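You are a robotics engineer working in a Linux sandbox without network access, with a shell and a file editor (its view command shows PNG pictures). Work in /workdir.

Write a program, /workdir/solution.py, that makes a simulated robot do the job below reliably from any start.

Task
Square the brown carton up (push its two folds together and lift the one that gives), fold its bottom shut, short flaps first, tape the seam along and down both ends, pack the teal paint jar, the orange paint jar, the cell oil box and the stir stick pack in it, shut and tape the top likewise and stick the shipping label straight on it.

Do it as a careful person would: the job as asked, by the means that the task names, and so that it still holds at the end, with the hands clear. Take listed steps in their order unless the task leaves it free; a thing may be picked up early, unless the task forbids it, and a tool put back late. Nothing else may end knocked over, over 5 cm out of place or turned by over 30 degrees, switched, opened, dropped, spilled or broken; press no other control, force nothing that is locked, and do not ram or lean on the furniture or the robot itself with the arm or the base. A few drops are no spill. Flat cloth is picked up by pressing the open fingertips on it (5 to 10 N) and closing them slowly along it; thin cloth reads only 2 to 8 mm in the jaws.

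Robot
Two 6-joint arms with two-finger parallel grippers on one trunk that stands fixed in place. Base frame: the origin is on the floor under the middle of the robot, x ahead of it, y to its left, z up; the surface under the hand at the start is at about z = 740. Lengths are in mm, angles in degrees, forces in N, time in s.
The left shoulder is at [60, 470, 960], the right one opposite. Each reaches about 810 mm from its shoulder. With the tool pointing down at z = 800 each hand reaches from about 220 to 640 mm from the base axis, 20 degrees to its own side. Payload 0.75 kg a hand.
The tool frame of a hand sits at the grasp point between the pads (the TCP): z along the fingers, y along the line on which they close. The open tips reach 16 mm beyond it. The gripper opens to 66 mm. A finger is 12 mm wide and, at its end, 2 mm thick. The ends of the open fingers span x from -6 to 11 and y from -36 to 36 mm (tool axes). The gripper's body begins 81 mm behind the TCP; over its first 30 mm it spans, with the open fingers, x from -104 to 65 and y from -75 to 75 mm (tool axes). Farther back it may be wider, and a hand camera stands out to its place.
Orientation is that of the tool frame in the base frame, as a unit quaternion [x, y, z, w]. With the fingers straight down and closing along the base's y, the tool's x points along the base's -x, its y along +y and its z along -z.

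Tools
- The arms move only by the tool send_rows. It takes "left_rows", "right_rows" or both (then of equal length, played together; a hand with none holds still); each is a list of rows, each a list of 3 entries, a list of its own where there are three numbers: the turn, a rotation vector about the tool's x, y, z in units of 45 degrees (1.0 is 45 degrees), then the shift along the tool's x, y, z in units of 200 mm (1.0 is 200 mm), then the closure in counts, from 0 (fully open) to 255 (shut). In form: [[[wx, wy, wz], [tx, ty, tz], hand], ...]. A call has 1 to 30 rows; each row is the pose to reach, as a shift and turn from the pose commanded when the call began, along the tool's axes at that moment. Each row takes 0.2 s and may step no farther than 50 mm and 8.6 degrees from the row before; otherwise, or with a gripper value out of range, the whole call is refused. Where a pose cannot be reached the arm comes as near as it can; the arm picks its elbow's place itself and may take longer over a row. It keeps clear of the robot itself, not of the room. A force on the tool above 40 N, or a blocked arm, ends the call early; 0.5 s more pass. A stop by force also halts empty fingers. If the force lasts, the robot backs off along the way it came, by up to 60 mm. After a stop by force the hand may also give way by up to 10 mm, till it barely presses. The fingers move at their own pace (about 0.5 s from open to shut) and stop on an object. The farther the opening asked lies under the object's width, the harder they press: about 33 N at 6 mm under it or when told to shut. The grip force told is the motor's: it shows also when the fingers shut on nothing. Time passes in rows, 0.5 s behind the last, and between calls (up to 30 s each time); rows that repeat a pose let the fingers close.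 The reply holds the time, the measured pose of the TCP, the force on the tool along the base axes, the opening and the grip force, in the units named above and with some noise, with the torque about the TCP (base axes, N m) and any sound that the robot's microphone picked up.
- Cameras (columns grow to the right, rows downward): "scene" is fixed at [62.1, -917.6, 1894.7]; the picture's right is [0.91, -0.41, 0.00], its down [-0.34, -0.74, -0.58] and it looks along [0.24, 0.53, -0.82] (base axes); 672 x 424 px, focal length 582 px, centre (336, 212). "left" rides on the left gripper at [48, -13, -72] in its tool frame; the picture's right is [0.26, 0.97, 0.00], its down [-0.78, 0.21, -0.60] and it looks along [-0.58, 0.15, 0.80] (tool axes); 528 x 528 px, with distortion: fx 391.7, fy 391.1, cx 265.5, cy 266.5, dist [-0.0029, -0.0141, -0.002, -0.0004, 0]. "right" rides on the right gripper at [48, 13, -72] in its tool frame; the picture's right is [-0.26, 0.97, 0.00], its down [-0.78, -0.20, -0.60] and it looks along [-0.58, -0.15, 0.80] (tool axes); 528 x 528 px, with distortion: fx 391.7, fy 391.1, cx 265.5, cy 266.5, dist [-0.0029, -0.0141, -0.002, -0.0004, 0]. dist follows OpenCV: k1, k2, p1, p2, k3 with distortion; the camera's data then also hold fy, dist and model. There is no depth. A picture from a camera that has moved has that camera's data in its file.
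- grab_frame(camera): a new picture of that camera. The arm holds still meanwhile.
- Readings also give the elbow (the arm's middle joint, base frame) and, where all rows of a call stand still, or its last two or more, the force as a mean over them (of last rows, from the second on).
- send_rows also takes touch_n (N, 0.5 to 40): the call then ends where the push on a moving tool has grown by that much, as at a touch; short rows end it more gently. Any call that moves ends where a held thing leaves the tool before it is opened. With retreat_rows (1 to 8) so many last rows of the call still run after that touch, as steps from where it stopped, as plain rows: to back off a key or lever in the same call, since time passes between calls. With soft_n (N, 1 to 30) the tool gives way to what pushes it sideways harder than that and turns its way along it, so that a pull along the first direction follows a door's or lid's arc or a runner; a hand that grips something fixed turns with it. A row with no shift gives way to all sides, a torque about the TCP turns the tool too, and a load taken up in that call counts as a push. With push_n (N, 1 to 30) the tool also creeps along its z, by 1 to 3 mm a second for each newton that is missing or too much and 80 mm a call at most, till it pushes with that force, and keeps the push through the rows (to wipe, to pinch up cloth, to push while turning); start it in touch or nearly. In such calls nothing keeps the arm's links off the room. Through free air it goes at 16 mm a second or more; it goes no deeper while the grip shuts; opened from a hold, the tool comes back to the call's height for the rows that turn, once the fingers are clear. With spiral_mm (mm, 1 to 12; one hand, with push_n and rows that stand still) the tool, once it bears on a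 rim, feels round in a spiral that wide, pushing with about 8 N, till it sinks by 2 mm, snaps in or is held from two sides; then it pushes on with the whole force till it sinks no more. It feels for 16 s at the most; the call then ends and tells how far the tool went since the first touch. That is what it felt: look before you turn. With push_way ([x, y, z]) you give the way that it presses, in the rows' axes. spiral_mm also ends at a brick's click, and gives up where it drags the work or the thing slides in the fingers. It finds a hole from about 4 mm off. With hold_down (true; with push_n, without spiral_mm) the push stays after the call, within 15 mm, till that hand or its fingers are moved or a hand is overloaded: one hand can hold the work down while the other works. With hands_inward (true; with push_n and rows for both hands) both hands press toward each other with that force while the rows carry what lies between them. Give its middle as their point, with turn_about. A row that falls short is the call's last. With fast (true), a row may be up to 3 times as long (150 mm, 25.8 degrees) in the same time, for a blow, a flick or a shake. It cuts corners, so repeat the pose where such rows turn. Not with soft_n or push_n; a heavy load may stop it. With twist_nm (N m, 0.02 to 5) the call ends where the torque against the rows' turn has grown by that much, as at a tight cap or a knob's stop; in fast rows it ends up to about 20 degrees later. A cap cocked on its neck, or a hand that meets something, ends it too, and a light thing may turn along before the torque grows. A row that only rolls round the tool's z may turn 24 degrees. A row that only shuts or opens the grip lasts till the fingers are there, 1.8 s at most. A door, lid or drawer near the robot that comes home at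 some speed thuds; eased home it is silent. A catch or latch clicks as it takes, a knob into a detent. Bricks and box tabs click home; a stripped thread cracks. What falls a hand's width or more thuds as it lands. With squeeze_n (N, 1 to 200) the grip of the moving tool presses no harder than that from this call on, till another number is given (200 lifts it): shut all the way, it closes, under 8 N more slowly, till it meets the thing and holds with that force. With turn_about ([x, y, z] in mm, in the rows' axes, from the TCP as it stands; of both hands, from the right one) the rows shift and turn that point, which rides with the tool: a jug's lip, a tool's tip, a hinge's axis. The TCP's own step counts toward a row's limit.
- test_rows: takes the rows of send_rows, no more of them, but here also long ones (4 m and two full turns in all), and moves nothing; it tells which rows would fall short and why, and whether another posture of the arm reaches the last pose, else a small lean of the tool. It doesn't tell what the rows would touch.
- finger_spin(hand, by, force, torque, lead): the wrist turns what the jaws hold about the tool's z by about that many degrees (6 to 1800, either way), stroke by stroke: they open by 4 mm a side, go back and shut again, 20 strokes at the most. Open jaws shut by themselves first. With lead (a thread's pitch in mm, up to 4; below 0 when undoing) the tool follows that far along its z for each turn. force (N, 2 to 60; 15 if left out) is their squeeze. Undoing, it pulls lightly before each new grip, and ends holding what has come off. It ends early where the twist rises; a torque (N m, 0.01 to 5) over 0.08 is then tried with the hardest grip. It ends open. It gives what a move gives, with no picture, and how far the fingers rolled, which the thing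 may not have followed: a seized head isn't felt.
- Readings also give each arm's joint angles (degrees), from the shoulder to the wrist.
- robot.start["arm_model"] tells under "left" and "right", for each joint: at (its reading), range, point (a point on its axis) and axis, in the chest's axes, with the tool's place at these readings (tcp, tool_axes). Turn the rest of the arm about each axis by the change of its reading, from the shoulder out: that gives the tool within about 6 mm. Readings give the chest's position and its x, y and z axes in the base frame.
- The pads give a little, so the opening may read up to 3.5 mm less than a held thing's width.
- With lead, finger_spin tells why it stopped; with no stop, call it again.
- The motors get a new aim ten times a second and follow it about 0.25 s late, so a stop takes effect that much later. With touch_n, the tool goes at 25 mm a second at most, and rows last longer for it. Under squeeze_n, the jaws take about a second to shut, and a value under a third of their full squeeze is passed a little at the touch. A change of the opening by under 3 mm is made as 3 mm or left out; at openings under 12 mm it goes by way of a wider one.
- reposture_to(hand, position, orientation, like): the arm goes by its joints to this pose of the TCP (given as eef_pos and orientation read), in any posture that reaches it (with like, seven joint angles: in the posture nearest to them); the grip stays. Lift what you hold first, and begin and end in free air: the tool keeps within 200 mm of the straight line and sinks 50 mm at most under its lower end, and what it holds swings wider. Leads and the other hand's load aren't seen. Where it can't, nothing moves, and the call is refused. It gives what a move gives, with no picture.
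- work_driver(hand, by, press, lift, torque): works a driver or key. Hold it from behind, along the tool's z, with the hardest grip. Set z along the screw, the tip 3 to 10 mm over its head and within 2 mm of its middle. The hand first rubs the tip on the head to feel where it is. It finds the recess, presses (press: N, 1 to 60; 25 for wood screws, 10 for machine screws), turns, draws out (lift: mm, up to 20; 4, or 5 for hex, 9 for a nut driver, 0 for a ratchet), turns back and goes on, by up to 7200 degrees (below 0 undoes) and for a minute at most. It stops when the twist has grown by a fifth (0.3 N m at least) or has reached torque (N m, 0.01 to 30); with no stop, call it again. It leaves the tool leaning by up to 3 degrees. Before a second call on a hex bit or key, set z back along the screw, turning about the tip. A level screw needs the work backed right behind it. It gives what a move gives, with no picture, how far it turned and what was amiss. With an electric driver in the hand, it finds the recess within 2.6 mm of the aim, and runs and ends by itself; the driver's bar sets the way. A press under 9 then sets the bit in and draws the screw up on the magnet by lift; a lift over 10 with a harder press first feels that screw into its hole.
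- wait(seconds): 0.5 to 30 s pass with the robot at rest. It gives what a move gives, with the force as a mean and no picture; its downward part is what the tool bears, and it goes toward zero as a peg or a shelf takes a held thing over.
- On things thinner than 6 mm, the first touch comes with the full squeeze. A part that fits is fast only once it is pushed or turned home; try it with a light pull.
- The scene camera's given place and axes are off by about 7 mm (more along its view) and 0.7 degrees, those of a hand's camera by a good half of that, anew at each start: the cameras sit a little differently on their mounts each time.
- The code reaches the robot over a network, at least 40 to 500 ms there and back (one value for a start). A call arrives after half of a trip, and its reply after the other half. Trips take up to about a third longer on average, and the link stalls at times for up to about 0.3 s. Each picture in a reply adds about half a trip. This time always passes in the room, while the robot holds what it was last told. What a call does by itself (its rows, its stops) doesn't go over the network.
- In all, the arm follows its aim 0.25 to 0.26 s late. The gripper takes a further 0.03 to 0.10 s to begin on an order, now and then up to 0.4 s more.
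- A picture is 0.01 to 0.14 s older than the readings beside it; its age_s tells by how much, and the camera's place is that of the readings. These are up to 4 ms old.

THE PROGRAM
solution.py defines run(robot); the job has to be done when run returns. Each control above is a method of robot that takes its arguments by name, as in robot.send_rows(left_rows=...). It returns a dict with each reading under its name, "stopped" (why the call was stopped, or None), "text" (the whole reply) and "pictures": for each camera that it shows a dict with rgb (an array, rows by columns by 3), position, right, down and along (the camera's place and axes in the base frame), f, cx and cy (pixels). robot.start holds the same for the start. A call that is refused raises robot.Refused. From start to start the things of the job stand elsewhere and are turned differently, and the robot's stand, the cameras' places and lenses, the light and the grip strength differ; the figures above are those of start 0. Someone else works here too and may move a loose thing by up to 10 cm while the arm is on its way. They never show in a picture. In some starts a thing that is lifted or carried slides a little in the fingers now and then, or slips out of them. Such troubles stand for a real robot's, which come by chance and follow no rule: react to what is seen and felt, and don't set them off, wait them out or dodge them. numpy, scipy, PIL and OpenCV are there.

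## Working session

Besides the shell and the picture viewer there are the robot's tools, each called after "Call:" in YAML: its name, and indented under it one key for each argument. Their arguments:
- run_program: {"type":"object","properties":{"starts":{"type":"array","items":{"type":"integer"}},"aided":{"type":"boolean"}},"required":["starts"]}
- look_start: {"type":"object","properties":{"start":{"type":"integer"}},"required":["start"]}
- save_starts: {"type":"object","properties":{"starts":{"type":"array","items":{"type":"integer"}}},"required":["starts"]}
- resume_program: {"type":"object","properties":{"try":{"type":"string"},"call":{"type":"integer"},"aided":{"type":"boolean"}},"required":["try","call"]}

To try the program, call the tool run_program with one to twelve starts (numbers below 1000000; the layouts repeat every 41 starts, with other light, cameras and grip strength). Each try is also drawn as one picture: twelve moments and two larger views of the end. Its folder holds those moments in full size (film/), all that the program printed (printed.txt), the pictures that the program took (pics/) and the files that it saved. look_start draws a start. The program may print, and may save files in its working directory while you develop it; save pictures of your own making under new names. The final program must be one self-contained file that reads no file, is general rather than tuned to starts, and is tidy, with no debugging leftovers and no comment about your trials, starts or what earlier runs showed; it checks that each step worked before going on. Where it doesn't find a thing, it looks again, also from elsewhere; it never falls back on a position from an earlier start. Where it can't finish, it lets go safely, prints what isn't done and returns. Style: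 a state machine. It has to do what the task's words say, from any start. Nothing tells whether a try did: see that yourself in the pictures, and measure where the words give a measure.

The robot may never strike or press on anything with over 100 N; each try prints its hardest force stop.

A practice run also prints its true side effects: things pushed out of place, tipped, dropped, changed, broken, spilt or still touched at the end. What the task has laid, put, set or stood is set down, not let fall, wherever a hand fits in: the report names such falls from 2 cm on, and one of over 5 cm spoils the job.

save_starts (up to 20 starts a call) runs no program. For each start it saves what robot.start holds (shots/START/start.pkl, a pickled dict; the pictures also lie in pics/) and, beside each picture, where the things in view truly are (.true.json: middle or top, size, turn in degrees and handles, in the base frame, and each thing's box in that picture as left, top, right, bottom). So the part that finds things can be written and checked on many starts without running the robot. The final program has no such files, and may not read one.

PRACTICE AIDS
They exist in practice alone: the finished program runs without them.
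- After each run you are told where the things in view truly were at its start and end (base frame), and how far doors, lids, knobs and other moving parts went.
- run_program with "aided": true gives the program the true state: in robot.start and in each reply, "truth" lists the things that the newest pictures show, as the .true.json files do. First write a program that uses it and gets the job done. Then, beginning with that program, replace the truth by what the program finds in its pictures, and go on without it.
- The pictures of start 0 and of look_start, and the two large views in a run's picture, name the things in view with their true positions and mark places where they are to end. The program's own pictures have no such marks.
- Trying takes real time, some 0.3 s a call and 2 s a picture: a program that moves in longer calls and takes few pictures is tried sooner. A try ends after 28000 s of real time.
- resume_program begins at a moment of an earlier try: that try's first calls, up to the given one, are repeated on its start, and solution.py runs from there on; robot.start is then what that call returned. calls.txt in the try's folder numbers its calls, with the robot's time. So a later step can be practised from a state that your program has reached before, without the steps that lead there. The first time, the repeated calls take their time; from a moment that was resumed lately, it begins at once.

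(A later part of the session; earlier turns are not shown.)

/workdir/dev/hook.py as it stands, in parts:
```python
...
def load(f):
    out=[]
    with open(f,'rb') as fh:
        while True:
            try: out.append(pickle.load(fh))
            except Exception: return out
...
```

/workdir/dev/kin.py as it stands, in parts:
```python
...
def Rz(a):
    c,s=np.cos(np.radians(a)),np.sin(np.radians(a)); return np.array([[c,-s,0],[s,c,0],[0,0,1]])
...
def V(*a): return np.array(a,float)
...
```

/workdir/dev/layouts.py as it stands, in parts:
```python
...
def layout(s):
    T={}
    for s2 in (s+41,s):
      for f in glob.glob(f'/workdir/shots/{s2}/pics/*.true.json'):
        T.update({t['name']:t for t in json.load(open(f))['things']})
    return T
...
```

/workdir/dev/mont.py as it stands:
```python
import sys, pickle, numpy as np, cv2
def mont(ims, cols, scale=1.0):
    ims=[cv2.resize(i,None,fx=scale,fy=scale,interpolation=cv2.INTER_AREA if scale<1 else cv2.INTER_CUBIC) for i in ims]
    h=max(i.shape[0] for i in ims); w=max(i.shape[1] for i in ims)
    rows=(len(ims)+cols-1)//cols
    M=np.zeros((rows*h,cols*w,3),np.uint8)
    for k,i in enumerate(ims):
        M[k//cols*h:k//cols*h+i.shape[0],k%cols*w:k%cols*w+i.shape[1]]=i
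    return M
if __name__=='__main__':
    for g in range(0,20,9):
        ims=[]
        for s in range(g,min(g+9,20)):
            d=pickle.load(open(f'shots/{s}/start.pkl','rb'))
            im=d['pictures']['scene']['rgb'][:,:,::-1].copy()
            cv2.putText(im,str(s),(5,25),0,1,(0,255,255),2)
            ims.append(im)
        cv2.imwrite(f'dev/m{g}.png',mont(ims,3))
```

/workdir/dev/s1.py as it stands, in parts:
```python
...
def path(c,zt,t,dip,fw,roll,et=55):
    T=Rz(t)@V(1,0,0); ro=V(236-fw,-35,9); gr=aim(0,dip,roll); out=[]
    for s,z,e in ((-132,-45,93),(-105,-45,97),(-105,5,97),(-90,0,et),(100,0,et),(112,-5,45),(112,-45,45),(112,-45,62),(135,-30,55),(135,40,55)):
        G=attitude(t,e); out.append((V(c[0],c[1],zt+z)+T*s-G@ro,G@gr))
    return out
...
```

```bash
cd /workdir && cat src/30_calib.py src/50_model.py src/70_erect.py
```

```text
# ---------------------------------------------------------------- cameras

def camera_pose(picture):
    u, _, v = np.linalg.svd(np.c_[picture["right"], picture["down"],
                                  picture["along"]])
    return Pose(vec(*picture["position"]), u @ v)


class View:
    """A picture with its camera's pose (x right, y down, z along)."""

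    def __init__(self, picture, arm):
        self.rgb = np.ascontiguousarray(picture["rgb"], np.uint8)
        self.arm = arm
        self.lens = np.array([[picture["f"], 0, picture["cx"]],
                              [0, picture.get("fy", picture["f"]),
                               picture["cy"]], [0, 0, 1]])
        self.dist = np.array(picture.get("dist", np.zeros(5)), float)
        self.pose = self.mount = camera_pose(picture)
        if arm:
            self.mount = arm.mount
            self.raw = arm.nearby(arm.q - arm.offset,
                                  self.pose.then(arm.mount.inverse()))

    def correct(self, errors):
        """Set the pose for the joints' offsets and the mount's errors."""
        shift, tilt = errors[-6:-3], errors[-3:]
        self.pose = self.mount.then(Pose(shift, turn(tilt)))
        if self.arm:
            self.q = self.raw + errors[:6]
            self.tool = self.arm.forward(self.q)
            self.pose = self.tool.then(self.pose)

    def twists(self):
        """The camera's shift (mm) and turn (rad) per unit of each error."""
        by_mount = np.kron(np.diag([1, np.radians(1)]), self.pose.R)
        if not self.arm:
            return by_mount
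        by_joint = self.arm.jacobian(self.q, self.pose.p) * np.radians(
            np.repeat([1000, 1], 3))[:, None]
        return np.c_[by_joint, by_mount]

    def flat(self, pixels):
        """Undistorted picture coordinates at unit depth."""
        return cv2.undistortPoints(np.reshape(pixels, (-1, 1, 2)).astype(float),
                                   self.lens, self.dist).reshape(-1, 2)

    def rays(self, flat):
        rays = np.c_[flat, np.ones(len(flat))] @ self.pose.R.T
        return rays / norm(rays, axis=1, keepdims=True)

    def pixels(self, points):
        """Where points show; NaN for those far outside the picture."""
        local = self.pose.local(points)
        flat = local[..., :2] / np.maximum(local[..., 2:], 1e-3)
        flat[np.abs(flat).max(-1) > .9] = np.nan
        x, y = np.moveaxis(flat, -1, 0)
        k1, k2, p1, p2, k3 = self.dist
        r2 = x * x + y * y
        radial = 1 + r2 * (k1 + r2 * (k2 + r2 * k3))
        bent = np.stack([x * radial + 2 * p1 * x * y + p2 * (r2 + 2 * x * x),
                         y * radial + 2 * p2 * x * y + p1 * (r2 + 2 * y * y)],
                        -1)
        return bent * self.lens.diagonal()[:2] + self.lens[:2, 2]


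def features(view):
    """Distinct spots of a picture, apart from the fingers."""
    mask = np.full(view.rgb.shape[:2], 255, np.uint8)
    if view.arm:
        for finger in ([(0, 220), (170, 135), (185, 200), (15, 528), (0, 528)],
                       [(360, 195), (415, 185), (528, 255), (528, 528),
                        (425, 528)]):
            cv2.fillPoly(mask, [np.array(finger)], 0)
        mask = np.ascontiguousarray(mask[:, ::-view.arm.side])
    spots, looks = cv2.SIFT_create(1000, contrastThreshold=.02).detectAndCompute(
        cv2.cvtColor(view.rgb, cv2.COLOR_RGB2GRAY), mask)
    if len(spots) < 8:
        return np.zeros((0, 2)), np.zeros((0, 128), np.float32)
    return (view.flat([spot.pt for spot in spots]),
            np.sqrt(looks / looks.sum(1, keepdims=True)))


def matches(a, b, spots_a, spots_b, slack):
    """Index pairs of the spots that two views share."""
    (flat_a, looks_a), (flat_b, looks_b) = spots_a, spots_b
    if min(len(flat_a), len(flat_b)) < 8:
        return []
    likeness = looks_a @ looks_b.T
    second, best = np.partition(likeness, -2, axis=1)[:, -2:].T
    mate = likeness.argmax(1)
    across = np.cross(unit(b.pose.p - a.pose.p), a.rays(flat_a))
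    off_plane = (across * b.rays(flat_b[mate])).sum(1) / norm(across, axis=1)
    i = np.flatnonzero((1 - best < .6 * (1 - second)) & (best > .9)
                       & (likeness.argmax(0)[mate] == np.arange(len(mate)))
                       & (np.abs(off_plane) < sin(slack)))
    if len(i) < 7:
        return []
    pairs = flat_a[i], flat_b[mate[i]]
    fits = [(cv2.findHomography(*pairs, cv2.RANSAC, .0065)[1], 6)]
    if len(i) >= 12:
        fits.append((cv2.findEssentialMat(*pairs, np.eye(3), cv2.RANSAC, .99,
                                          .0026)[1], 12))
    keep = np.zeros(len(i), bool)
    for inliers, least in fits:
        if inliers is not None and inliers.sum() >= least:
            keep |= inliers.ravel() > 0
    return zip(i[keep], mate[i[keep]])


def sightings(views):
    """Arrays of view, point and picture place for points seen thrice."""
    spots = [features(view) for view in views]
    first = np.cumsum([0] + [len(flat) for flat, _ in spots])
    links = np.array([(first[a] + i, first[b] + j)
                      for a in range(len(views)) for b in range(a)
                      for i, j in matches(views[a], views[b], spots[a],
                                          spots[b], 9)]).reshape(-1, 2)
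    _, point = sparse.csgraph.connected_components(sparse.coo_matrix(
        (np.ones(len(links)), links.T), (first[-1],) * 2), directed=False)
    view = np.repeat(np.arange(len(views)), np.diff(first))
    _, which, repeats = np.unique(point * len(views) + view,
                                  return_inverse=True, return_counts=True)
    keep = repeats[which] == 1
    keep &= np.bincount(point, keep)[point] >= 3
    return (view[keep], np.unique(point[keep], return_inverse=True)[1],
            np.vstack([flat for flat, _ in spots])[keep])


def sum_by(index, values):
    total = np.zeros((index.max() + 1,) + values.shape[1:])
    np.add.at(total, index, values)
    return total


def adjust(views):
    """Bundle adjustment: joint offsets and mount errors of the left arm and
    the right arm, then the scene camera's errors; and their uncertainty."""
    arm_spread = [1.3, .4, .3, 2.5, 1.8, 1.8, 2, 2, 5, .4, .4, .4]
    prior = vec(*arm_spread, *arm_spread, 5, 5, 10, .6, .6, .6) ** -2
    parts = [slice(24, 30) if not view.arm else
             slice(0, 12) if view.arm.side < 0 else slice(12, 24)
             for view in views]
    seen_by, point, flat = sightings(views)
    if len(point) < 100:
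        raise Trouble("too little to see for the calibration")
    errors, places = np.zeros(30), None
    for scale in (30, 30, 20, 12, 8, 5, 3, 2, 1.5, 1.2, 1, 1, 1, 1):
        twists = np.zeros((len(views), 6, 30))
        for view, part, twist in zip(views, parts, twists):
            view.correct(errors[part])
            twist[:, part] = view.twists()
        eyes = np.array([view.pose.p for view in views])[seen_by]
        axes = np.array([view.pose.R for view in views])[seen_by]
        if places is None:
            rays = np.einsum("nij,nj->ni", axes, np.c_[flat, np.ones(len(flat))])
            rays /= norm(rays, axis=1, keepdims=True)
            across = np.eye(3) - rays[:, :, None] * rays[:, None]
            places = np.linalg.solve(
                sum_by(point, across) + 1e-7 * np.eye(3),
                sum_by(point, across @ eyes[:, :, None]))[:, :, 0]
        sight = places[point] - eyes
        local = np.einsum("nji,nj->ni", axes, sight)
        depth = np.maximum(local[:, 2:], 20)
        miss = (local[:, :2] / depth - flat) * 390
        root = (local[:, 2] > 20) * (
            1 + (norm(miss, axis=1) / scale) ** 2) ** -.75
        by_place = np.concatenate(
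            [np.tile(np.eye(2), (len(flat), 1, 1)),
             -(local[:, :2] / depth)[:, :, None]], 2
        ) @ axes.transpose(0, 2, 1) * (390 * root / depth[:, 0])[:, None, None]
        by_error = np.concatenate(
            [-by_place, np.cross(by_place, sight[:, None])], 2) @ twists[seen_by]
        both = np.concatenate([by_error, (miss * root[:, None])[:, :, None]], 2)
        mixed = sum_by(point, by_place.transpose(0, 2, 1) @ both)
        moved = np.linalg.solve(sum_by(
            point, by_place.transpose(0, 2, 1) @ by_place) + 1e-5 * np.eye(3),
            mixed)
        normal = (np.tensordot(both, both, ([0, 1], [0, 1]))
                  - np.tensordot(mixed, moved, ([0, 1], [0, 1])))
        covariance = np.linalg.inv(normal[:30, :30] + np.diag(prior))
        step = -covariance @ (normal[:30, 30] + prior * errors)
        errors = errors + step
        places = places - np.clip(moved @ np.r_[step, 1], -60, 60)
    return errors, np.sqrt(covariance.diagonal()), np.mean(root > .5)


PARK = vec(0, -25, 105, 0, 75, 0)
SURVEY = {
    "left": [(40, 20, 75, -10, 75, -15), (30, 30, 70, 15, 70, -45),
             (60, 10, 80, -20, 75, -35), (65, 20, 65, 0, 95, -10),
             (75, 30, 75, -30, 75, -25), (55, 0, 95, 10, 85, 25),
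             (55, -5, 110, -20, 60, 5), (40, 50, 50, 55, 70, 15),
             (60, 45, 45, -5, 85, 70), (60, 40, 35, -5, 90, -10),
             (55, 30, 40, -10, 90, -80), (70, 30, 90, -85, 30, -145),
             (80, 5, 105, -70, 45, -135), (50, 10, 105, 85, 25, 35),
             (55, 25, 80, -25, 20, 150)],
    "right": [(20, -5, 130, 25, 25, 50), (35, -15, 115, 15, 65, -5),
              (45, 10, 100, -10, 60, -50), (5, 15, 85, 0, 80, -105),
              (-25, -10, 105, 0, 85, -110), (5, -40, 140, 15, 60, -85),
              (-5, -40, 160, 5, 25, -95), (50, -10, 140, 90, 15, 25),
              (15, -30, 145, 15, 20, 115), (55, 15, 100, -20, 60, 145),
              (40, 5, 95, -5, 70, 130), (60, 15, 75, 5, 70, 95),
              (35, 20, 80, -5, 40, 130), (35, 20, 70, -5, 85, 45),
              (80, -35, 150, -65, 60, -40)]}


def calibrate(rig):
    """Find the joints' offsets from pictures in many postures.

    Returns the pictures, with their true poses.
    """
    for arm in rig.arms:
        rig.anchor(arm)
    rig.swing(PARK, PARK)
    views = [rig.look()]
    for arm in rig.arms:
        for posture in SURVEY[arm.name]:
            rig.swing(**{arm.name: vec(*posture)})
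            views.append(rig.look(arm))
        rig.swing(**{arm.name: PARK})
    errors, spread_, agreeing = adjust(views)
    if agreeing < .5 or spread_[[0, 3, 4, 12, 15, 16]].max() > .25:
        raise Trouble("the calibration is not sure enough")
    rig.scene_error = errors[24:]
    for arm, own in zip(rig.arms, errors[:24].reshape(2, 12)):
        arm.goal = arm.goal + own[:6] - arm.offset
        arm.offset, arm.mount_error = own[:6], own[6:]
    rig.wait()
    return views


# ---------------------------------------------------------------- the carton

LONG, SHORT, WALL, FLAP, CARD = 210.0, 150.0, 101.0, 75.0, 3.5
HALF_LONG, HALF_SHORT = LONG / 2 + CARD, SHORT / 2 + CARD
SEAM = 150          # the seam's azimuth in which the gun can run along it
NEAR, FAR = RIGHT, LEFT = -1, 1


class Box:
    """The standing carton. s runs along its seam toward the robot's left, n
    across it away from the robot, and h up from the top of its shut flaps."""

    def __init__(self, x, y, seam, top):
        self.seam, self.top = seam, top
        self.centre = vec(x, y, top)
        self.along, self.across = heading(self.seam), heading(self.seam - 90)

    def at(self, s, n, h):
        return self.centre + s * self.along + n * self.across + h * UP

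    def aim(self, off_seam, dip, roll=0):
        return aim(self.seam + off_seam, dip, roll)

    def on_short(self, end, angle, radius, n=0.0):
        """A point just outside the short flap that is folded by an angle."""
        inward = radius * sin(angle) - 5 * cos(angle)
        return self.at(end * (LONG / 2 + 2 - inward), n,
                       radius * cos(angle) + 4 * sin(angle) - 5)

    def on_long(self, side, angle, radius, s=0.0):
        inward = radius * sin(angle) - 5 * cos(angle)
        return self.at(s, side * (SHORT / 2 + 2 - inward),
                       radius * cos(angle) + 2 * sin(angle) - 2)


ON_FLAPS, ON_BOTTOM = TABLE + 178.8, TABLE + 106.5      # heights of its top


# ---------------------------------------------------------------- the job

Flat = namedtuple("Flat", "centre along deep")
HANGING = Box(350, -205, 95, ON_FLAPS + 55)


class Job:
    """What is known of the work, and the moves that all steps share."""

    def __init__(self, robot):
        self.rig = Rig(robot)
        self.left, self.right = self.rig.arms
        self.heaps = []
        self.spot = vec(370, -120, TABLE)
        self.box = None

    def swing(self, arm, posture):
        for stop in route(arm, posture, self.heaps):
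            self.rig.swing(**{arm.name: stop})

    def enter(self, arm, *options, enough=15):
        """Swing to the start of the best of some lists of poses; return it."""
        poses, posture = choose(arm, options, enough)
        self.swing(arm, posture)
        return poses

    def park(self, *arms):
        for arm in arms:
            self.swing(arm, PARK)

    def watch(self, arm, point, distance, *all_axes):
        """Take a picture with the point a little above the fingertips."""
        def facing(axes):
            camera = Pose(np.zeros(3), axes).then(arm.mount)
            sight = camera.R @ unit((0, -.22, 1))
            return [Pose(point - distance * sight - camera.p, axes)]

        self.enter(arm, *map(facing, all_axes))
        return self.rig.look(arm)

    def stands(self, box):
        self.box = box
        self.heaps = [(box.at(0, 0, FLAP), 135)]
        return box


def open_carton(job):
    """Push the two folds together and lift the right one, which gives."""
    rig, left, right = job.rig, job.left, job.right
    flat = see_flat(job)
    u, yaw = flat.along, azimuth(flat.along)
    fixed = flat.centre - 180 * u + 2.5 * UP
    giving = flat.centre + 180 * u + 8.5 * UP
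    left.grip = right.grip = SHUT

    def approach(fold, out, axes):
        return [tips_at(fold + 10 * out + up * UP, axes) for up in (100, 0)]

    radial = azimuth(fixed - left.shoulder)
    blocking = job.enter(left, *[
        approach(fixed, -u, axes) + [tips_at(fixed + 70 * u + 150 * UP,
                                             turn(-28 * flat.deep) @ axes)]
        for dip in (62, 52, 44) for az in (yaw, (yaw + radial) / 2, radial)
        for axes in [aim(az, dip, -90)]])
    pushing = job.enter(right, *[
        approach(giving, u, axes) + [tips_at(giving - 150 * u + 140 * UP, axes)]
        for roll in (0, 180) for dip in (88, 78)
        for axes in [turn(24 * flat.deep) @ aim(yaw + 90, dip, roll)]])

    def press(pose, force, **options):
        rig.move(left.target, pose, push={left: force * u, right: -force * u},
                 **options)
        return norm(left.tips - right.tips)

    def gives(left_up, right_up):
        """The tips must bear at the height of the creases to get a lever."""
        ready = blocking[1].raised(left_up), pushing[1].raised(right_up)
        rig.move(*ready, mm=25)
        rig.settle(left, right, within=1, tries=2)
        touching = ready[1].shifted(-13 * u)
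        rig.move(ready[0].shifted(13 * u), touching, mm=6, relax=False)
        span = press(touching, 9)
        for force, lift in ((14, 10), (18, 22), (22, 36), (25, 48), (27, 62)):
            if press(touching.raised(lift), force) < span - 5.5:
                return force * (right.tips[2] > TABLE + 25)
        press(touching, 9)
        return 0

    force = gives(0, 0) or gives(1.5, -2) or gives(-1.5, 1.5) or gives(0, -5)
    require(force, "the fold did not give")
    touching = pushing[1]
    hinge = left.tips + (LONG + 2) * u + UP
    holding = left.target
    below = 2

    def corners(angle, tilt):
        """Both tips at the folds, the tube opened and rolled by two angles."""
        low = hinge + (LONG + 2) * (sin(tilt) * UP - cos(tilt) * u) - UP
        high = (hinge + (SHORT * cos(angle - tilt) + 3) * u
                + (SHORT * sin(angle - tilt) - below) * UP)
        return (tips_at(low, turn(-.6 * tilt * flat.deep) @ holding.R),
                tips_at(high, touching.R))

    for angle, share in ((32, .45), (46, .3), (60, .25), (72, .25)):
        press(corners(angle, 0)[1], share * force, mm=12)
        out, up = (right.tips - hinge) @ np.c_[u, UP]
        if angle > 40:
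            below = 2 + np.clip(np.sqrt(SHORT ** 2 - (out - 3) ** 2) - up, 0, 20)
    for angle, tilt, force in ((80, 7, 7), (92, 18, 7), (106, 29, 7),
                               (120, 38, 7), (134, 47, 8),
                               (115, 33, 5), (95, 15, 2), (80, 2, 0)):
        rig.move(*corners(angle, tilt), mm=12,
                 push={left: force * u, right: -force * u})
    back = right.target.shifted(65 * u)
    rig.move(holding.backed(15), back, mm=15)
    rig.move(blocking[0], back.raised(50))


def stand_carton(job):
    """Take the lying tube by its upper near flap and hang it bottom up."""
    rig, left, right = job.rig, job.left, job.right
    flat, skew = see_lying(job)
    job.heaps = [(flat.centre + 140 * UP, 200)]
    job.park(left)
    edge = (flat.centre + (SHORT * cos(skew) - 75) * flat.along
            - (WALL / 2 + FLAP) * flat.deep + (SHORT * sin(skew) + 5) * UP)
    yaw = azimuth(flat.deep)
    hang = HANGING.at(0, 84, 58)

    def way(roll):
        axes = aim(yaw, 32, roll)
        bite = Pose(edge + 30 * flat.deep + 8 * UP, axes)
        return [Pose(edge - 20 * flat.deep + 150 * UP, axes),
                Pose(edge - 20 * flat.deep + 35 * UP, axes), bite,
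                bite.raised(125), Pose(hang + vec(-100, 0, 20), aim(5, 45, roll)),
                Pose(hang + vec(-50, 0, 25), aim(5, 70, roll)),
                Pose(hang, aim(5, 96, roll))]

    right.grip = OPEN
    poses = job.enter(right, way(-90), way(90))
    rig.go(right, poses[1:3], mm=12)
    right.grip = SHUT
    rig.go(right, poses[2].raised(25), mm=8)
    rig.go(right, poses[3], mm=15)
    rig.go(right, poses[4:], mm=15, deg=4)


def set_down(job, box, side, depth):
    """Stand the carton that hangs from a long flap, held so deep, on a place;
    let it settle in the fingers and take a new hold."""
    rig, right = job.rig, job.right
    axes = min((box.aim(-90, 90, roll) for roll in (-90, 90)),
               key=lambda axes: norm(rotvec(axes.T @ right.target.R)))
    down = tips_at(box.at(0, 77 * side, FLAP - depth + 4), axes)
    rig.go(right, [down.raised(15), down], mm=15)
    rig.grip(right, closure(14))
    rig.reach(right, tips_at(box.at(0, 77 * side, FLAP - 50), axes))
    rig.grip(right, SHUT)
    job.stands(box)


def carry(job, box):
    """Move the carton, by the near flap in the right hand, to another place."""
    start, old = job.right.target.raised(22), job.box
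    job.rig.go(job.right, [
        start.turned(rot_z(share * (box.seam - old.seam)), old.centre)
        .shifted(share * (box.centre - old.centre))
        for share in np.linspace(0, 1, 5)], mm=20, deg=6)
    set_down(job, box, NEAR, 50)
```

```bash
cd /workdir && cat src/72_flaps.py src/74_tape.py src/76_pack.py; cat dev/hook.py dev/exp.py solution.py dev/core.py; cat dev/d.sh dev/l.sh dev/g.sh
```

```text
def push_left_short(job, held):
    """Fold the left short flap while the right hand holds a long flap. The
    open jaws, close to the side that is held, keep the tube square."""
    rig, left, box = job.rig, job.left, job.box

    def way(roll):
        def stroke(angles, radius, n):
            return [tips_at(box.on_short(LEFT, angle, radius, n),
                            box.aim(180, 32 + angle / 11, roll))
                    for angle in angles]

        return (stroke([-55], 85, 40 * held)
                + stroke((-20, -4, 10, 23, 36, 49, 60), 58, 40 * held)
                + stroke([5], 58, 40 * held)
                + stroke((5, 35, 55, 75, 93, 110, 70), 43, 0)
                + [stroke([70], 43, 0)[0].backed(80)])

    left.grip = closure(36)
    poses = job.enter(left, way(180), way(0))
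    rig.reach(left, poses[1])
    rig.track(left=poses[2:8], limit=22)
    rig.go(left, poses[8:10], mm=20)
    rig.track(left=poses[10:-2], limit=22)
    rig.go(left, poses[-2:], mm=20)


def hand_over(job, held):
    """The left hand takes the near flap; the right one lets its flap go."""
    rig, left, right, box = job.rig, job.left, job.right, job.box
    vice = job.enter(left, *[
        [pose.backed(70), pose] for roll in (180, 0)
        for pose in [tips_at(box.at(77, -77, 42), box.aim(180, 27, roll))]])
    rig.settle(left)
    rig.go(left, vice[1], mm=14)
    rig.grip(left, SHUT)
    rig.grip(right, closure(30))
    rig.go(right, Pose(right.target.p + 72 * UP - 8 * held * box.across,
                       turn(8 * box.along) @ right.target.R))


def inside(box, end, inset, h, n=14, lean=0):
    """The pose with the fingertips so far from an end wall, between the long
    flaps, and leaning toward that wall."""
    return tips_at(box.at(end * (LONG / 2 - inset), n, h),
                   turn(lean * end * box.across) @ box.aim(-90, 80))


def push_right_short(job):
    rig, left, right, box = job.rig, job.left, job.right, job.box

    def stroke(angles, n):
        return [tips_at(box.on_short(RIGHT, angle, 58, n), box.aim(-90, 80))
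                for angle in angles]

    right.grip = SHUT
    job.enter(right, [inside(box, RIGHT, -35, 100, -50),
                      inside(box, RIGHT, -30, 50, -50),
                      inside(box, LEFT, 12, -45, lean=14)])
    rig.reach(right, inside(box, RIGHT, -28, 52, -50))
    rig.track([left.target], stroke((-5, 15, 33, 50, 60), -50))
    rig.go(right, stroke([5], -50) + stroke([5], 14), mm=20)
    rig.track([left.target], stroke((35, 55, 75), 14))


def crease(job, end):
    """Press a short flap deep into the carton, so that it stays flat."""
    rig, right, box = job.rig, job.right, job.box
    rig.go(right, inside(box, end, 36, 0), mm=15)
    rig.track(right=[inside(box, end, inset, h, lean=14) for inset, h in (
        (34, -17), (28, -29), (20, -37), (13, -41), (7, -42), (1, -42))],
        limit=17)
    rig.go(right, [inside(box, end, 36, -25), inside(box, end, 55, 55)], mm=20)


def fold_shorts(job, held):
    """Fold both short flaps; a long flap is in the right hand at first."""
    push_left_short(job, held)
    hand_over(job, held)
    push_right_short(job)
    crease(job, RIGHT)
    job.rig.go(job.right, inside(job.box, LEFT, 36, 55))
    crease(job, LEFT)
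    job.rig.go(job.right, inside(job.box, RIGHT, 80, 100))


def take_near_flap(job):
    rig, right, box = job.rig, job.right, job.box
    right.grip = closure(40)
    pinch = job.enter(right, *[
        [tips_at(box.at(0, -77, FLAP + up), box.aim(-90, 90, roll))
         for up in (20, -50)] for roll in (90, -90)])
    rig.settle(right)
    rig.go(right, pinch[1], mm=15)
    rig.grip(right, SHUT)


def leave_vice(job):
    rig, left = job.rig, job.left
    rig.grip(left, closure(30))
    rig.go(left, [left.target.backed(55), left.target.backed(75).raised(50)])


def fold_longs(job):
    """Fold both long flaps, one with each hand."""
    rig, left, right, box = job.rig, job.left, job.right, job.box

    def stroke(side, axes):
        poses = [tips_at(box.on_long(side, angle, radius, 10), axes)
                 for angle, radius in ((-28, 54), (-8, 53), (8, 51), (24, 48),
                                       (40, 45), (56, 44), (72, 45), (86, 47),
                                       (98, 47))]
        return ([poses[0].shifted(12 * side * box.across + 65 * UP)] + poses
                + [poses[4].raised(15), poses[4].raised(70)])

    left.grip = right.grip = SHUT
    near = job.enter(right, *[stroke(NEAR, box.aim(az, 50, roll))
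                              for az in (-60, -90) for roll in (0, 180)])
    far = job.enter(left, *[stroke(FAR, box.aim(az, dip, roll))
                            for az, dip in ((150, 45), (150, 35), (160, 30))
                            for roll in (0, 180)])
    rig.move(far[1], near[1], mm=20)
    rig.settle(left, right)
    rig.track(far[2:7], near[2:7], limit=24)
    rig.move(far[7], near[7], mm=6)
    rig.track(far[8:-2], near[8:-2], limit=24)
    rig.move(far[-2:], near[-2:], mm=15)


# ---------------------------------------------------------------- taping

ROLLER = vec(236, -35, 0)       # in the gun's axes, from its handle's middle
BITE = vec(40, 0, -4)
GRIP = Pose(vec(39, 0, -6), aim(0, 37, 180))    # once the gun has drooped
GUN_OUTLINE = [(x, y, z) for z in (-29, 29) for x, y in (
    (248, -35), (236, -47), (189, 25), (173, 64), (134, 80), (95, 64))]

# The roller's way: s, h, the handle's slope, how far the gun yields in the
# grip, the lean of the surface's normal toward the left end, and the force.
NEAR_END = ((-120, -62, 93, 1, -90, 1), (-119, -62, 93, 6.5, -90, 6),
            (-119, -44, 93, 6.5, -90, 6), (-119, -26, 93, 6.5, -90, 6),
            (-119, -10, 93, 6.5, -90, 6), (-121, -8, 92, 1, -90, 0),
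            (-120, 8, 87, 1, -90, 0), (-110, 16, 80, 1, 0, 0),
            (-100, 11, 74, 1, 0, 6), (-82, 10, 70, 1, 0, 9),
            (-55, 10, 66, 2, 0, 9))
ALONG = ((-25, 10, 66, 2, 0, 9), (10, 10, 65, 2, 0, 9), (45, 10, 63, 2, 0, 9),
         (75, 10, 60, 2, 0, 8), (101, 10, 57, 2, 0, 7))
FAR_END = ((104, 13, 55, 0, 0, 0), (121, 10, 51, 0, 0, 0),
           (124, -12, 45, 0, 0, 0), (119, -14, 42, -2, 90, 1),
           (119, -14, 41, -5.5, 90, 6), (119, -30, 41, -5.5, 90, 6),
           (119, -48, 41, -5.5, 90, 6), (119, -70, 41, -5.5, 90, 6))
CUT = ((119, -70, 52, -5.5, 90, 5), (122, -70, 60, -5.5, 90, 5),
       (125, -70, 68, -5.5, 90, 5))


def take_gun(job):
    rig, right = job.rig, job.right
    gun = see_gun(job)
    right.grip = OPEN
    poses = job.enter(right, *[
        [bite.raised(110), bite.raised(22), bite]
        for off in (0, 5, -5, 10, -10)
        for bite in [gun.then(Pose(BITE, aim(off, 55, 180)))]], enough=5)
    job.gun_home = right.goal, poses[2]
    rig.reach(right, poses[1], mm=20)
    rig.track(right=[poses[2].raised(8), poses[2]])
    rig.grip(right, SHUT)
    right.carry(4.3, GRIP.local(vec(115, 10, 0)), GRIP.local(vec(*GUN_OUTLINE)))
    right.pusher = GRIP.local(ROLLER)
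    rig.go(right, poses[0], mm=12)


def return_gun(job):
    rig, right = job.rig, job.right
    above, bite = job.gun_home
    job.swing(right, above)
    rig.go(right, bite.raised(55), mm=15)
    right.carry()
    rig.go(right, bite, mm=8)
    rig.grip(right, OPEN)
    rig.go(right, bite.raised(110), mm=20)


def rolling(box, s, h, slope, lag=0):
    """The hand's pose that has the roller over the seam and the handle rising
    ahead by a slope, when the gun yields in the grip by the angle lag."""
    def axes(angle):
        down = -cos(angle) * box.along - sin(angle) * UP
        return np.c_[down, np.cross(down, box.across), -box.across]

    return Pose(box.at(s, 0, h) - axes(slope) @ (ROLLER - GRIP.p),
                axes(slope + lag) @ GRIP.R)


def roll_along(job, way):
    rig, right, box = job.rig, job.right, job.box
    for s, h, slope, lag, lean, force in way:
        normal = sin(lean) * box.along + cos(lean) * UP
        rig.play(rig.plan(None, rolling(box, s, h, slope, lag), 6, 2.5),
                 push={right: -force * normal})
        rig.learn(right, .35)


def hold_seam(job):
    """Press both long flaps down with the open jaws of the left hand.

    Returns the way on which that hand can later make room for the gun.
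    """
    rig, left, box = job.rig, job.left, job.box
    left.grip = OPEN
    poses = job.enter(left, *[
        [tips_at(box.at(62, n, h), box.aim(180, dip)) for n, h in (
            (0, 85), (0, 55), (0, 42), (0, 30), (0, 18), (0, 9), (0, 4),
            (0, 34), (75, 39))]
        + [tips_at(box.at(15, 54, h), box.aim(115, 49, roll)) for h in (30, -1)]
        for dip in (42, 34) for roll in (-90, 90)])
    rig.settle(left)
    rig.track(left=poses[1:7])
    rig.move(poses[6], push={left: -20 * UP}, relax=False)
    return poses[7:]


def hold_beside(job, way):
    """Move the left hand off the seam and press on the far flap."""
    rig, left = job.rig, job.left
    rig.go(left, way[0], mm=8)
    left.grip = SHUT
    rig.reach(left, way[1:3], mm=15)
    rig.go(left, way[3], mm=8, relax=False)
    rig.move(way[3], push={left: -15 * UP}, relax=False)


def lay_tape(job):
    """Run the gun up the right end, along the seam and down the left end."""
    rig, left, right, box = job.rig, job.left, job.right, job.box
    aside = hold_seam(job)
    job.enter(right, [rolling(box, -165, 10, 90)]
              + [rolling(box, *key[:4]) for key in NEAR_END + ALONG + FAR_END])
    rig.reach(right, [rolling(box, -150, -40, 93), rolling(box, -136, -62, 93)],
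              mm=12)
    roll_along(job, NEAR_END)
    hold_beside(job, aside)
    roll_along(job, ALONG + FAR_END)
    rig.heard.clear()
    for key in CUT:
        if "snap" not in "".join(rig.heard):
            roll_along(job, [key])
    rig.go(right, [rolling(box, 150, -60, 60), rolling(box, 150, 70, 65),
                   rolling(box, -60, 70, 65)], mm=15)
    rig.go(left, left.target.raised(60))




# ---------------------------------------------------------------- packing

def turn_over(job, place):
    """Carry the carton to a place between the fingertips of both hands, which
    press on its end walls, and roll it over there."""
    rig, left, right, box = job.rig, job.left, job.right, job.box
    depth, gap, seam = 69, 44, place.seam
    steep, flat = 64, 11        # in between, the tips' corners do not grip
    start = box.at(0, 0, -depth)
    low, high, end = (vec(*place.centre[:2], z)
                      for z in (start[2], TABLE + 155, TABLE + depth))

    def hand(arm, twist, centre, seam, dip, roll=0, out=0):
        az = seam if arm is right else seam + 180
        middle = centre - (HALF_LONG - 1 + out) * heading(az)
        level = tips_at(middle, aim(az, 0, twist + arm.side * roll))
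        return level.turned(aim(az, dip) @ aim(az, 0).T,
                            middle + (gap / 2 + 1) * UP)

    def course(sense):
        return ([(start + up * UP, box.seam, steep, 0, 16) for up in (70, 0)]
                + [(start + up * UP, box.seam, steep) for up in (0, 14)]
                + [((start + low) / 2 + 14 * UP, (box.seam + seam) / 2, steep),
                   (low + 10 * UP, seam, 55), (low, seam, 45), (low, seam, flat)]
                + [(high, seam, 0, sense * roll) for roll in (0, 60, 120, 180)]
                + [(end + up * UP, seam, flat, 180) for up in (12, -2)])

    def easiest(arm, sense):
        return max([(margin, twist) for twist in (90, -90)
                    for margin, _ in branches(arm, [
                        hand(arm, twist, *key) for key in course(sense)])],
                   default=(-1, 90))

    rated = {sense: [easiest(arm, sense) for arm in rig.arms]
             for sense in (1, -1)}
    sense = max(rated, key=lambda sense: min(rated[sense]))
    keys = course(sense)

    def both(*keys):
        return [[hand(arm, twist, *key) for key in keys]
                for arm, (_, twist) in zip(rig.arms, rated[sense])]

    def squeeze(key, force=10, mm=12):
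        inward = force * heading(key[1])
        rig.move(*both(key), relax=False, push={left: -inward, right: inward},
                 mm=mm, deg=5)
        require(norm(left.pose.p - right.pose.p)
                > norm(left.target.p - right.target.p) - 13,
                "the carton slipped from between the hands")

    left.grip = right.grip = closure(gap)
    job.heaps = [(box.centre, 120)]
    for arm, poses in zip(rig.arms, both(*keys)):
        job.enter(arm, poses)
    rig.move(*both(keys[1]), mm=20)
    rig.settle(left, right)
    squeeze(keys[2], force=3, mm=5)
    for key in keys[2:]:
        squeeze(key)
    rig.move(*both((end, seam, flat, 180, 8)), mm=5)
    rig.move(*both((end + 40 * UP, seam, 20, 180, 14),
                   (end + 130 * UP, seam, 25, 180, 35)))
    job.stands(place)
"dev only: logging, truth, resume"
import sys,glob,json,pickle,os; sys.path.insert(0,'/workdir/dev')
from core import *
import core
class D: yaw=.7; n=0; T={}; verbose=True; log={}; job=None; moved=()
def P(*a):
    with open('log.txt','a') as f: print(*a,file=f)
def I(v): return '['+' '.join('%d'%round(x) for x in v)+']'
def key(r): return (r.get('t'),tuple(r['left_eef_pos']),tuple(r['right_eef_pos']))
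def truth(r):
    for t in r.get('truth') or []:
        if not t.get('fixed'):
            t['fixed']=1
            for k in('centre','top'):
                if k in t: t[k]=list(rot_z(D.yaw)@t[k])
            if 'yaw' in t: t['yaw']+=D.yaw
        t['n']=D.n; D.T[t['name'].replace('brown carton ','')]=t
def angles(full=False):
    T={n:t for n,t in D.T.items() if t['n']==D.n}
    g=lambda n:('%d'%T[n]['now'] if n in T else '-')
    w=[T[n]['now'] if n!='back wall' else 180-T[n]['now'] for n in ('left wall','right wall','back wall') if n in T]
    o='W'+('%d'%w[0] if w else '-')
    for e in ('bottom','top')[:1+(full or getattr(D,'top',False))]:
        s=','.join(g(f'{a} {e} flap') for a in ('left','right','front','back'))
        if s.strip('0,-'): o+=' '+e[0].upper()+':'+s
    if 'inside' in T and (full or getattr(D,'inside',False)): o+=' in'+I(T['inside']['top']+[T['inside']['yaw']])
    return o
class Proxy:
    def __init__(s,robot): s._r=robot; s.start=robot.start; s.Refused=robot.Refused
    def __getattr__(s,name):
        f=getattr(s._r,name)
        def call(**kw):
            r=f(**kw)
            if name=='test_rows': return r
            D.n+=1; truth(r)
            if name=='grab_frame':
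                c=kw['camera']; pic=r['pictures'][c]; cv2.imwrite(f'L{D.n:03d}_{c}.png',pic['rgb'][:,:,::-1]); D.last=f'L{D.n:03d}_{c}'
            if r.get('heard'): P('    heard',D.n,r['heard'])
            if 'out of reach' in r.get('text',''): P('    SHORT',D.n,[l[:200] for l in r['text'].split('\n') if 'out of reach' in l])
            if r.get('stopped'): P('    STOPPED',D.n,r['stopped'][:100])
            return r
        return call
Rig.__getstate__=lambda s:{k:v for k,v in s.__dict__.items() if k not in('robot','reply')}
def save(rig):
    D.log[key(rig.reply)]=pickle.dumps((D.job,D.n,D.T,{k:v for k,v in rig.reply.items() if k!='pictures'}))
    with open('states.bin','ab') as f: pickle.dump((D.n,key(rig.reply),D.log[key(rig.reply)]),f)
def load(f):
    out=[]
    with open(f,'rb') as fh:
        while True:
            try: out.append(pickle.load(fh))
            except Exception: return out
def wrapm(name,after):
    f=getattr(Rig,name)
    def g(s,*a,**k):
        try: r=f(s,*a,**k); return r
        finally: after(s,a,locals().get('r'))
    setattr(Rig,name,g)
def dry(): return getattr(D,"dry",False)
def after_play(s,a,r):
    save(s)
    if D.verbose: P(f'#{D.n}',' '.join(f"{m.name[0]} {I(m.tips)} e{I(m.tips-m.target.at((0,0,16)))} F{I(m.force)} g{m.gap:.0f}" for m in a[0]),angles())
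def after_look(s,a,v):
    if v is None: return
    d=dict(v.__dict__); d.pop('rgb'); d['arm']=v.arm and v.arm.name; d['truth']=[t for t in D.T.values() if t['n']==D.n]; d['arms']=[(m.q,m.gap) for m in s.arms]; d['state']=getattr(D.job,'state',None)
    pickle.dump(d,open(D.last+'.pkl','wb'))
wrapm('play',after_play); wrapm('wait',lambda s,a,r:save(s)); wrapm('look',after_look)
class Holder: pass
def begin(robot,make=None):
    "the job object: new, or restored from the moment that is resumed"
    px=Proxy(robot); r=robot.start
    if r['t']>0:
        best=(1e9,None,None); k0=key(r)
        for f in sorted(glob.glob('/workdir/runs/*/states.bin'),reverse=True)[:80]:
            for n,k,v in load(f):
                d=abs(k[0]-k0[0])*2+np.abs(vec(*k[1],*k[2])-vec(*k0[1],*k0[2])).sum()
                if d<best[0]-1e-6 or (f==best[1] and abs(d-best[0])<1e-6): best=(d,f,v)
            if best[0]<1e-6: break
        D.job,D.n,D.T,_=pickle.loads(best[2])
        px.start=dict(r,pictures=pickle.load(open('/workdir/shots/0/start.pkl','rb'))['pictures'])
        if not isinstance(D.job,Job):
            old=D.job.rig; D.job=Job(px); D.job.rig=old; D.job.left,D.job.right=old.arms
        for k,v in Job(px).__dict__.items(): D.job.__dict__.setdefault(k,v)
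        for a in D.job.rig.arms:
            for k,v in Arm(a.name).__dict__.items(): a.__dict__.setdefault(k,v)
        D.job.rig.robot=px; D.job.rig.take(r); P('resumed from',best[1],D.n,'dist %.1f'%best[0])
    elif make: D.job=make(px)
    else: D.job=Job(px)
    truth(r); return D.job
def view(f):
    "a saved look"
    f=f[:-4] if f[-4]=='.' else f; v=View.__new__(View); v.__dict__.update(pickle.load(open(f+'.pkl','rb'))); v.rgb=np.ascontiguousarray(cv2.imread(f+'.png')[:,:,::-1]); v.file=f
    v.arm=v.arm and Arm(v.arm); return v
core.P=P
def tlook(job):
    v=D.verbose; job.rig.look(); return D.T
def t_flat(job):
    t=tlook(job)['inside']; y=t['yaw']; u,w=heading(y),heading(y+90); c=vec(*t['top'])+44.5*w+75*u; c[2]=TABLE
    return Flat(c,u,w)
def wall_angle():
    c=[(t['n'],t['now'] if n!='back wall' else 180-t['now']) for n,t in D.T.items() if n in('left wall','right wall','back wall')]
    return max(c)[1]
def t_box(job,top=None):
    t=tlook(job)['inside']; top=top or job.box.top; W=wall_angle(); u=heading(t['yaw']); n=np.cross(UP,u)*(1 if top>TABLE+150 else -1)
    c=vec(*t['top'])+75*cos(W)*u+75*(sin(W)-1)*n
    b=Box(c[0],c[1],job.box.seam+wrap(t['yaw']-job.box.seam,180),top); P('   box',I(c),'seam %.0f W %.0f'%(b.seam,W),'age',D.n-t['n']); return job.stands(b)
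core.see_flat=t_flat; core.see_box=t_box
def t_lying(job): return t_flat(job),wall_angle()
core.see_lying=t_lying
def parts(): P('    ',{k.replace(' wall',''):I(v['centre']) for k,v in D.T.items() if 'wall' in k and v['n']>=D.n-1})
def flaps(e='bottom'): return [D.T[f'{a} {e} flap']['now'] for a in ('left','right','front','back')]
def t_gun(job):
    job.right.grip=OPEN; job.watch(job.right,vec(430,-600,770),330,*[aim(az,60,180) for az in (-20,0,-40)])
    if dry(): D.T['red tape gun']=FAKEGUN
    t=D.T['red tape gun']; P({k:v for k,v in t.items()}); return Pose(rot_z(D.yaw)@vec(*t['handles'][0]),rot_z(t['yaw']))
core.see_gun=t_gun
def gunlog():
    j=D.job; t=D.T.get('red tape gun'); R=j.right
    if not t or t['n']!=D.n or not R.held: return ''
    hd=rot_z(D.yaw)@vec(*t['handles'][0]); d=unit(vec(*t['centre'])-hd); G0=R.pose.R@GRIP.R.T
    gz=unit(G0[:,2]-d*(d@G0[:,2])); G=np.c_[d,np.cross(gz,d),gz]@rot_z(-10.2); r=hd+G@ROLLER; b=j.box; A=np.c_[b.along,b.across,UP]
    return ' roller'+I((r-b.centre)@A)+' e%.0f'%np.degrees(np.arctan2(-G[2,0],-G[:,0]@b.along))+' turn%s'%rotvec(G0.T@G)[1:].round(1)+' bite'+I((R.pose.p-hd)@G)+' F'+I(R.force@A)+' g%.1f'%R.gap
def after_play2(s,a,r):
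    if getattr(D,'gun',0): P(f'#{D.n}',gunlog(),' '.join(f"{m.name[0]} e{I((m.tips-m.target.at((0,0,16)))@np.c_[D.job.box.along,D.job.box.across,UP])}" for m in a[0]),angles())
wrapm('play',after_play2)
def why(arm,poses):
    m=Arm.margin; Arm.margin=lambda s,q:0
    qs=[(arm.postures(p) or [np.zeros(6)])[0] for p in poses]; Arm.margin=m
    for k in range(6): P('!',arm.name[0],'q%d'%(k+1),I(np.array(qs)[:,k]))
core.why=why
from hook import *
def run(robot):
    j=begin(robot); rig=j.rig; L,R=rig.arms; D.verbose=False; D.inside=True; D.top=True
    box=j.stands(Box(354,-222,95,ON_BOTTOM)); L.grip=OPEN
    j.watch(L,box.at(108,0,-60),250,*[box.aim(az,dip,180) for az in (180,200) for dip in (20,30)]); j.park(L)
    R.grip=closure(54); rig.look()
    for s,n,az,dip in ((-20,40,-90,68),(26,24,-90,66),(-20,-28,90,68)):
        ps=[tips_at(box.at(s,n,z-ON_BOTTOM),box.aim(az,dip)) for z in (960,880,800,784,778,772,766)]
        j.enter(R,ps); rig.reach(R,ps[1]); rig.reach(R,ps[2],mm=15); D.verbose=True
        for p in ps[3:]:
            rig.go(R,p,mm=5,relax=False)
            if R.tips[2]>p.at((0,0,16))[2]+7: break
        D.verbose=False; rig.go(R,ps[0]); P(' ')
import sys,traceback; sys.path.insert(0,'/workdir/dev')
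import exp
def run(robot):
    try: exp.run(robot)
    except Exception as e: exp.P('FAILED',exp.D.n,repr(e)[:300],[(f.filename.split('/')[-1],f.lineno) for f in traceback.extract_tb(e.__traceback__) if 'hook' not in f.filename][1:])
"import the src modules as one namespace"
import glob,sys
for _f in sorted(glob.glob('/workdir/src/*.py')): exec(compile(open(_f).read(),_f,'exec'))
np.set_printoptions(precision=1,suppress=True,linewidth=200)
#!/bin/bash
cd /workdir; python3 dev/dry.py "$@" 2>&1 | tail -${N:-8} | cut -c1-250
#!/bin/bash
/workdir/dev/logs.sh | sed 's/ g[0-9]* W/ W/; s/ e\[-\?[0-2] -\?[0-2] -\?[0-2]\]//g' | cut -c1-${W:-170}
#!/bin/bash
W=300 /workdir/dev/l.sh | sed 's/bite\[[^]]*\] //; s/W90 //; s/B:9.,9.,90,90//; s/turn.[^ ]* */t/; s/np.float64//g' | tr '\n' '|' | sed 's/|    heard [0-9]* / HEARD /g' | tr '|' '\n'
```

```bash
cd /workdir && cat dev/dry.py dev/layouts.py dev/logs.sh dev/pm.py && ls shots | tr '\n' ' ' && python3 -c "
import json,glob
for f in sorted(glob.glob('shots/7/pics/*scene*.true.json')):
    for t in json.load(open(f)) if isinstance(json.load(open(f)),list) else json.load(open(f)).get('things'):
        if 'carton' not in t['name']: print(t)
"
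```

```text
#!/usr/bin/env python3
# usage: dry.py RUN CALL | dry.py START  -- kinematic dry run of solution.py (lines starting with ! and failures are shown; -v all)
import sys,os,json,pickle,runpy; sys.path.insert(0,'/workdir/dev')
from hook import *
import hook,core
args=[a for a in sys.argv[1:] if a!='-v']
class Fake:
    class Refused(Exception): pass
    def __init__(s,r): s.start=r; s.r=dict(r); s.A={h:Arm(h) for h in('left','right')}
    def reply(s): s.r=dict(s.r); s.r['t']+=1; s.r['stopped']=None; s.r['heard']=None; return s.r
    def put(s,h):
        a=getattr(D.job.rig,h); q=a.goal-a.offset; p=a.forward(q); s.r=dict(s.r)
        s.r[h+'_eef_pos']=p.p.tolist(); s.r[h+'_orientation']=Rotation.from_matrix(p.R).as_quat().tolist(); s.r[h+'_joint angles']=np.insert(q,2,0).tolist(); s.r[h+'_ft_force']=[0,0,0]
        s.r[h+'_finger_gap']=max(66*(1-a.grip/255),getattr(D,'fakegap',0))
    def send_rows(s,**kw):
        for h in s.A:
            if kw.get(h+'_rows'): s.put(h)
        return s.reply()
    def reposture_to(s,**kw): return s.reply()
    def wait(s,**kw): return s.reply()
    def grab_frame(s,camera):
        pic=dict(PICS[camera])
        if camera!='scene':
            a=getattr(D.job.rig,camera); c=a.told.then(a.mount); pic.update(position=c.p,right=c.R[:,0],down=c.R[:,1],along=c.R[:,2])
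        return dict(pictures={camera:pic},truth=list(D.T.values() and [dict(t) for t in D.T.values()]))
st=args[0].split('start')[-1]; st=int(st)%41
r=pickle.load(open(f'/workdir/shots/{st}/start.pkl','rb')); PICS=r['pictures']
if len(args)>1: r=pickle.loads([v for n,k,v in load(f'/workdir/runs/{args[0]}/states.bin') if n==int(args[1])][-1])[3]
else:
    r['truth']=[t for c in ('scene','left','right') for t in json.load(open(f'/workdir/shots/{st}/pics/000_{c}.true.json'))['things']]
    core.adjust=lambda v:(np.zeros(30),np.zeros(30),1)
if len(args)>1 and not r.get('truth'): r['truth']=[]
hook.FAKEGUN=dict(name='red tape gun',handles=[[358,-578,777]],yaw=-12,centre=[453,-581,770],n=0,fixed=1)
core.require=lambda ok,msg: ok or P('   (would fail:',msg,')')
os.makedirs('/tmp/dry',exist_ok=True); os.chdir('/tmp/dry'); os.system('rm -f /tmp/dry/*'); D.dry=True
if len(args)>1: r['t']=r['t']
runpy.run_path('/workdir/solution.py')['run'](Fake(r))
print(''.join(l for l in open('log.txt') if '-v' in sys.argv or l.startswith(('!','FAILED'))),end=''); print('dry end',D.n)
import json,glob,sys,cv2
sys.path.insert(0,'/workdir/dev')
from kin import *
def layout(s):
    T={}
    for s2 in (s+41,s):
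      for f in glob.glob(f'/workdir/shots/{s2}/pics/*.true.json'):
        T.update({t['name']:t for t in json.load(open(f))['things']})
    return T
if __name__=='__main__':
  from mont import mont
  ims=[]; k=.19
  px=lambda p:(int((500-p[1])*k),int((760-p[0])*k))
  for s in range(41):
    T=layout(s); im=np.full((int(760*k),int(1300*k),3),255,np.uint8)
    def rect(c,sz,yaw,col): cv2.fillPoly(im,[np.array([px(V(c[0],c[1],0)+Rz(yaw)@V(i*sz[0]/2,j*sz[1]/2,0)) for i,j in((1,1),(1,-1),(-1,-1),(-1,1))])],col)
    for n,col in (('order board',(170,210,230)),('label feeder',(120,120,120)),('teal paint jar',(140,140,0)),('orange paint jar',(0,140,255)),('cell oil box',(140,0,140)),('stir stick pack',(0,220,240)),('red tape gun',(0,0,255))):
        if n in T: rect(T[n]['centre'],T[n]['size'],T[n]['yaw'],col)
    if 'brown carton inside' in T:
        t=T['brown carton inside']; y=t['yaw']; c=V(*t['top'])+Rz(y)@V(75,44.5,0); rect(c,(360,251),y,(60,110,160))
    cv2.line(im,px((220,500)),px((220,-800)),(0,0,0))
    for y,r,c in((470,770,(255,0,0)),(470,580,(0,160,0)),(-470,580,(0,0,255))): cv2.circle(im,px((60,y)),int(r*k),c,1)
    cv2.putText(im,str(s),(3,14),0,.5,(0,0,0)); cv2.rectangle(im,(0,0),im.shape[1::-1],(0,0,0),2); ims.append(im)
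  cv2.imwrite('/tmp/m.png',mont(ims,7,1))
#!/bin/bash
n=$(ls /workdir/runs | tail -1 | cut -d_ -f1)
for d in /workdir/runs/${n}_*; do echo "== $(basename $d)"; cat $d/log.txt; grep -A12 Traceback $d/printed.txt | tail -8; done
#!/usr/bin/env python3
# usage: pm.py out cols scale files...
import sys; sys.path.insert(0,'/workdir/dev')
from mont import *
import os
out,cols,sc=sys.argv[1],int(sys.argv[2]),float(sys.argv[3])
ims=[]
for f in sys.argv[4:]:
    im=cv2.imread(f); cv2.putText(im,os.path.basename(f)[:-4],(4,18),0,0.6,(0,255,255),2); ims.append(im)
cv2.imwrite(out,mont(ims,cols,sc))
0 1 10 11 12 13 14 15 16 17 18 19 2 20 21 22 23 24 25 26 27 28 29 3 30 31 32 33 34 35 36 37 38 39 4 40 41 42 43 44 45 46 47 48 49 5 50 51 52 53 54 55 56 57 58 59 6 7 8 9 {'name': 'teal paint jar', 'centre': [440.0, 258.0, 769.0], 'size': [54.0, 54.0, 42.0], 'yaw': -91.0, 'tilt': 0, 'foot_top_z': [748.0, 790.0], 'box': [233, 123, 259, 152]}
{'name': 'orange paint jar', 'centre': [438.0, 158.0, 769.0], 'size': [54.0, 54.0, 42.0], 'yaw': -91.0, 'tilt': 0, 'foot_top_z': [748.0, 790.0], 'box': [244, 146, 272, 177]}
{'name': 'cell oil box', 'centre': [341.0, 275.0, 766.0], 'size': [40.0, 75.0, 36.0], 'yaw': -91.0, 'tilt': 0, 'foot_top_z': [748.0, 784.0], 'box': [178, 130, 219, 160]}
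{'name': 'stir stick pack', 'centre': [339.0, 172.0, 761.0], 'size': [105.0, 40.0, 26.0], 'yaw': -91.0, 'tilt': 0, 'foot_top_z': [748.0, 774.0], 'box': [194, 152, 226, 194]}
{'name': 'shipping label', 'centre': [576.0, 122.0, 815.0], 'size': [76.0, 114.0, 0.0], 'yaw': -91.0, 'tilt': 0, 'foot_top_z': [814.0, 816.0], 'box': [294, 122, 360, 152]}
{'name': 'order board', 'centre': [384.0, 209.0, 744.0], 'size': [200.0, 190.0, 8.0], 'yaw': -91.0, 'tilt': 0, 'foot_top_z': [740.0, 748.0], 'box': [174, 133, 285, 203]}
```

View /workdir/shots/7/pics/000_scene.png

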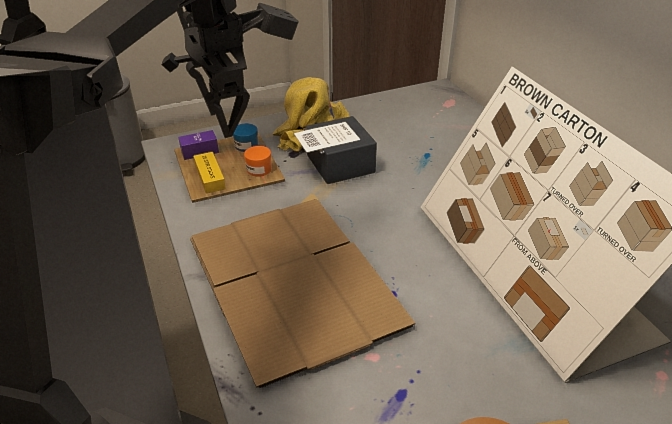

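```bash
cd /workdir && python3 dev/layouts.py && python3 -c "
import sys; sys.path.insert(0,'dev')
from layouts import *
for s in range(0,41,4):
    T=layout(s); b=T['order board']; o=''
    for n in ('teal paint jar','orange paint jar','cell oil box','stir stick pack'):
        if n in T:
            d=Rz(-b['yaw'])@(V(*T[n]['centre'])-b['centre']); o+=' (%d %d %d)'%(d[0],d[1],T[n]['yaw']-b['yaw'])+str([int(x) for x in T[n]['size']]).replace(' ','')
    print(s,[int(x) for x in b['centre'][:2]],int(b['yaw']),o)
"
```

```text
0 [382, 33] -94  (-49 55 0)[54,54,42] (50 55 0)[54,54,42] (-65 -43 0)[40,75,36] (38 -44 0)[105,40,26]
4 [408, 80] 71  (-49 54 0)[54,54,42] (50 54 0)[54,54,42] (-65 -44 0)[40,75,36] (37 -45 0)[105,40,26]
8 [374, 134] -9  (-50 54 0)[54,54,42] (50 54 0)[54,54,42] (-64 -44 0)[40,75,36] (37 -44 0)[105,40,26]
12 [343, 8] 173  (-50 55 0)[54,54,42] (49 54 0)[54,54,42] (-64 -45 0)[40,75,36] (37 -44 0)[105,40,26]
16 [419, 113] -104  (-49 54 0)[54,54,42] (50 54 0)[54,54,42] (-65 -45 0)[40,75,36] (38 -45 0)[105,40,26]Traceback (most recent call last):
  File "<string>", line 5, in <module>
    T=layout(s); b=T['order board']; o=''
                   ~^^^^^^^^^^^^^^^
KeyError: 'order board'
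```

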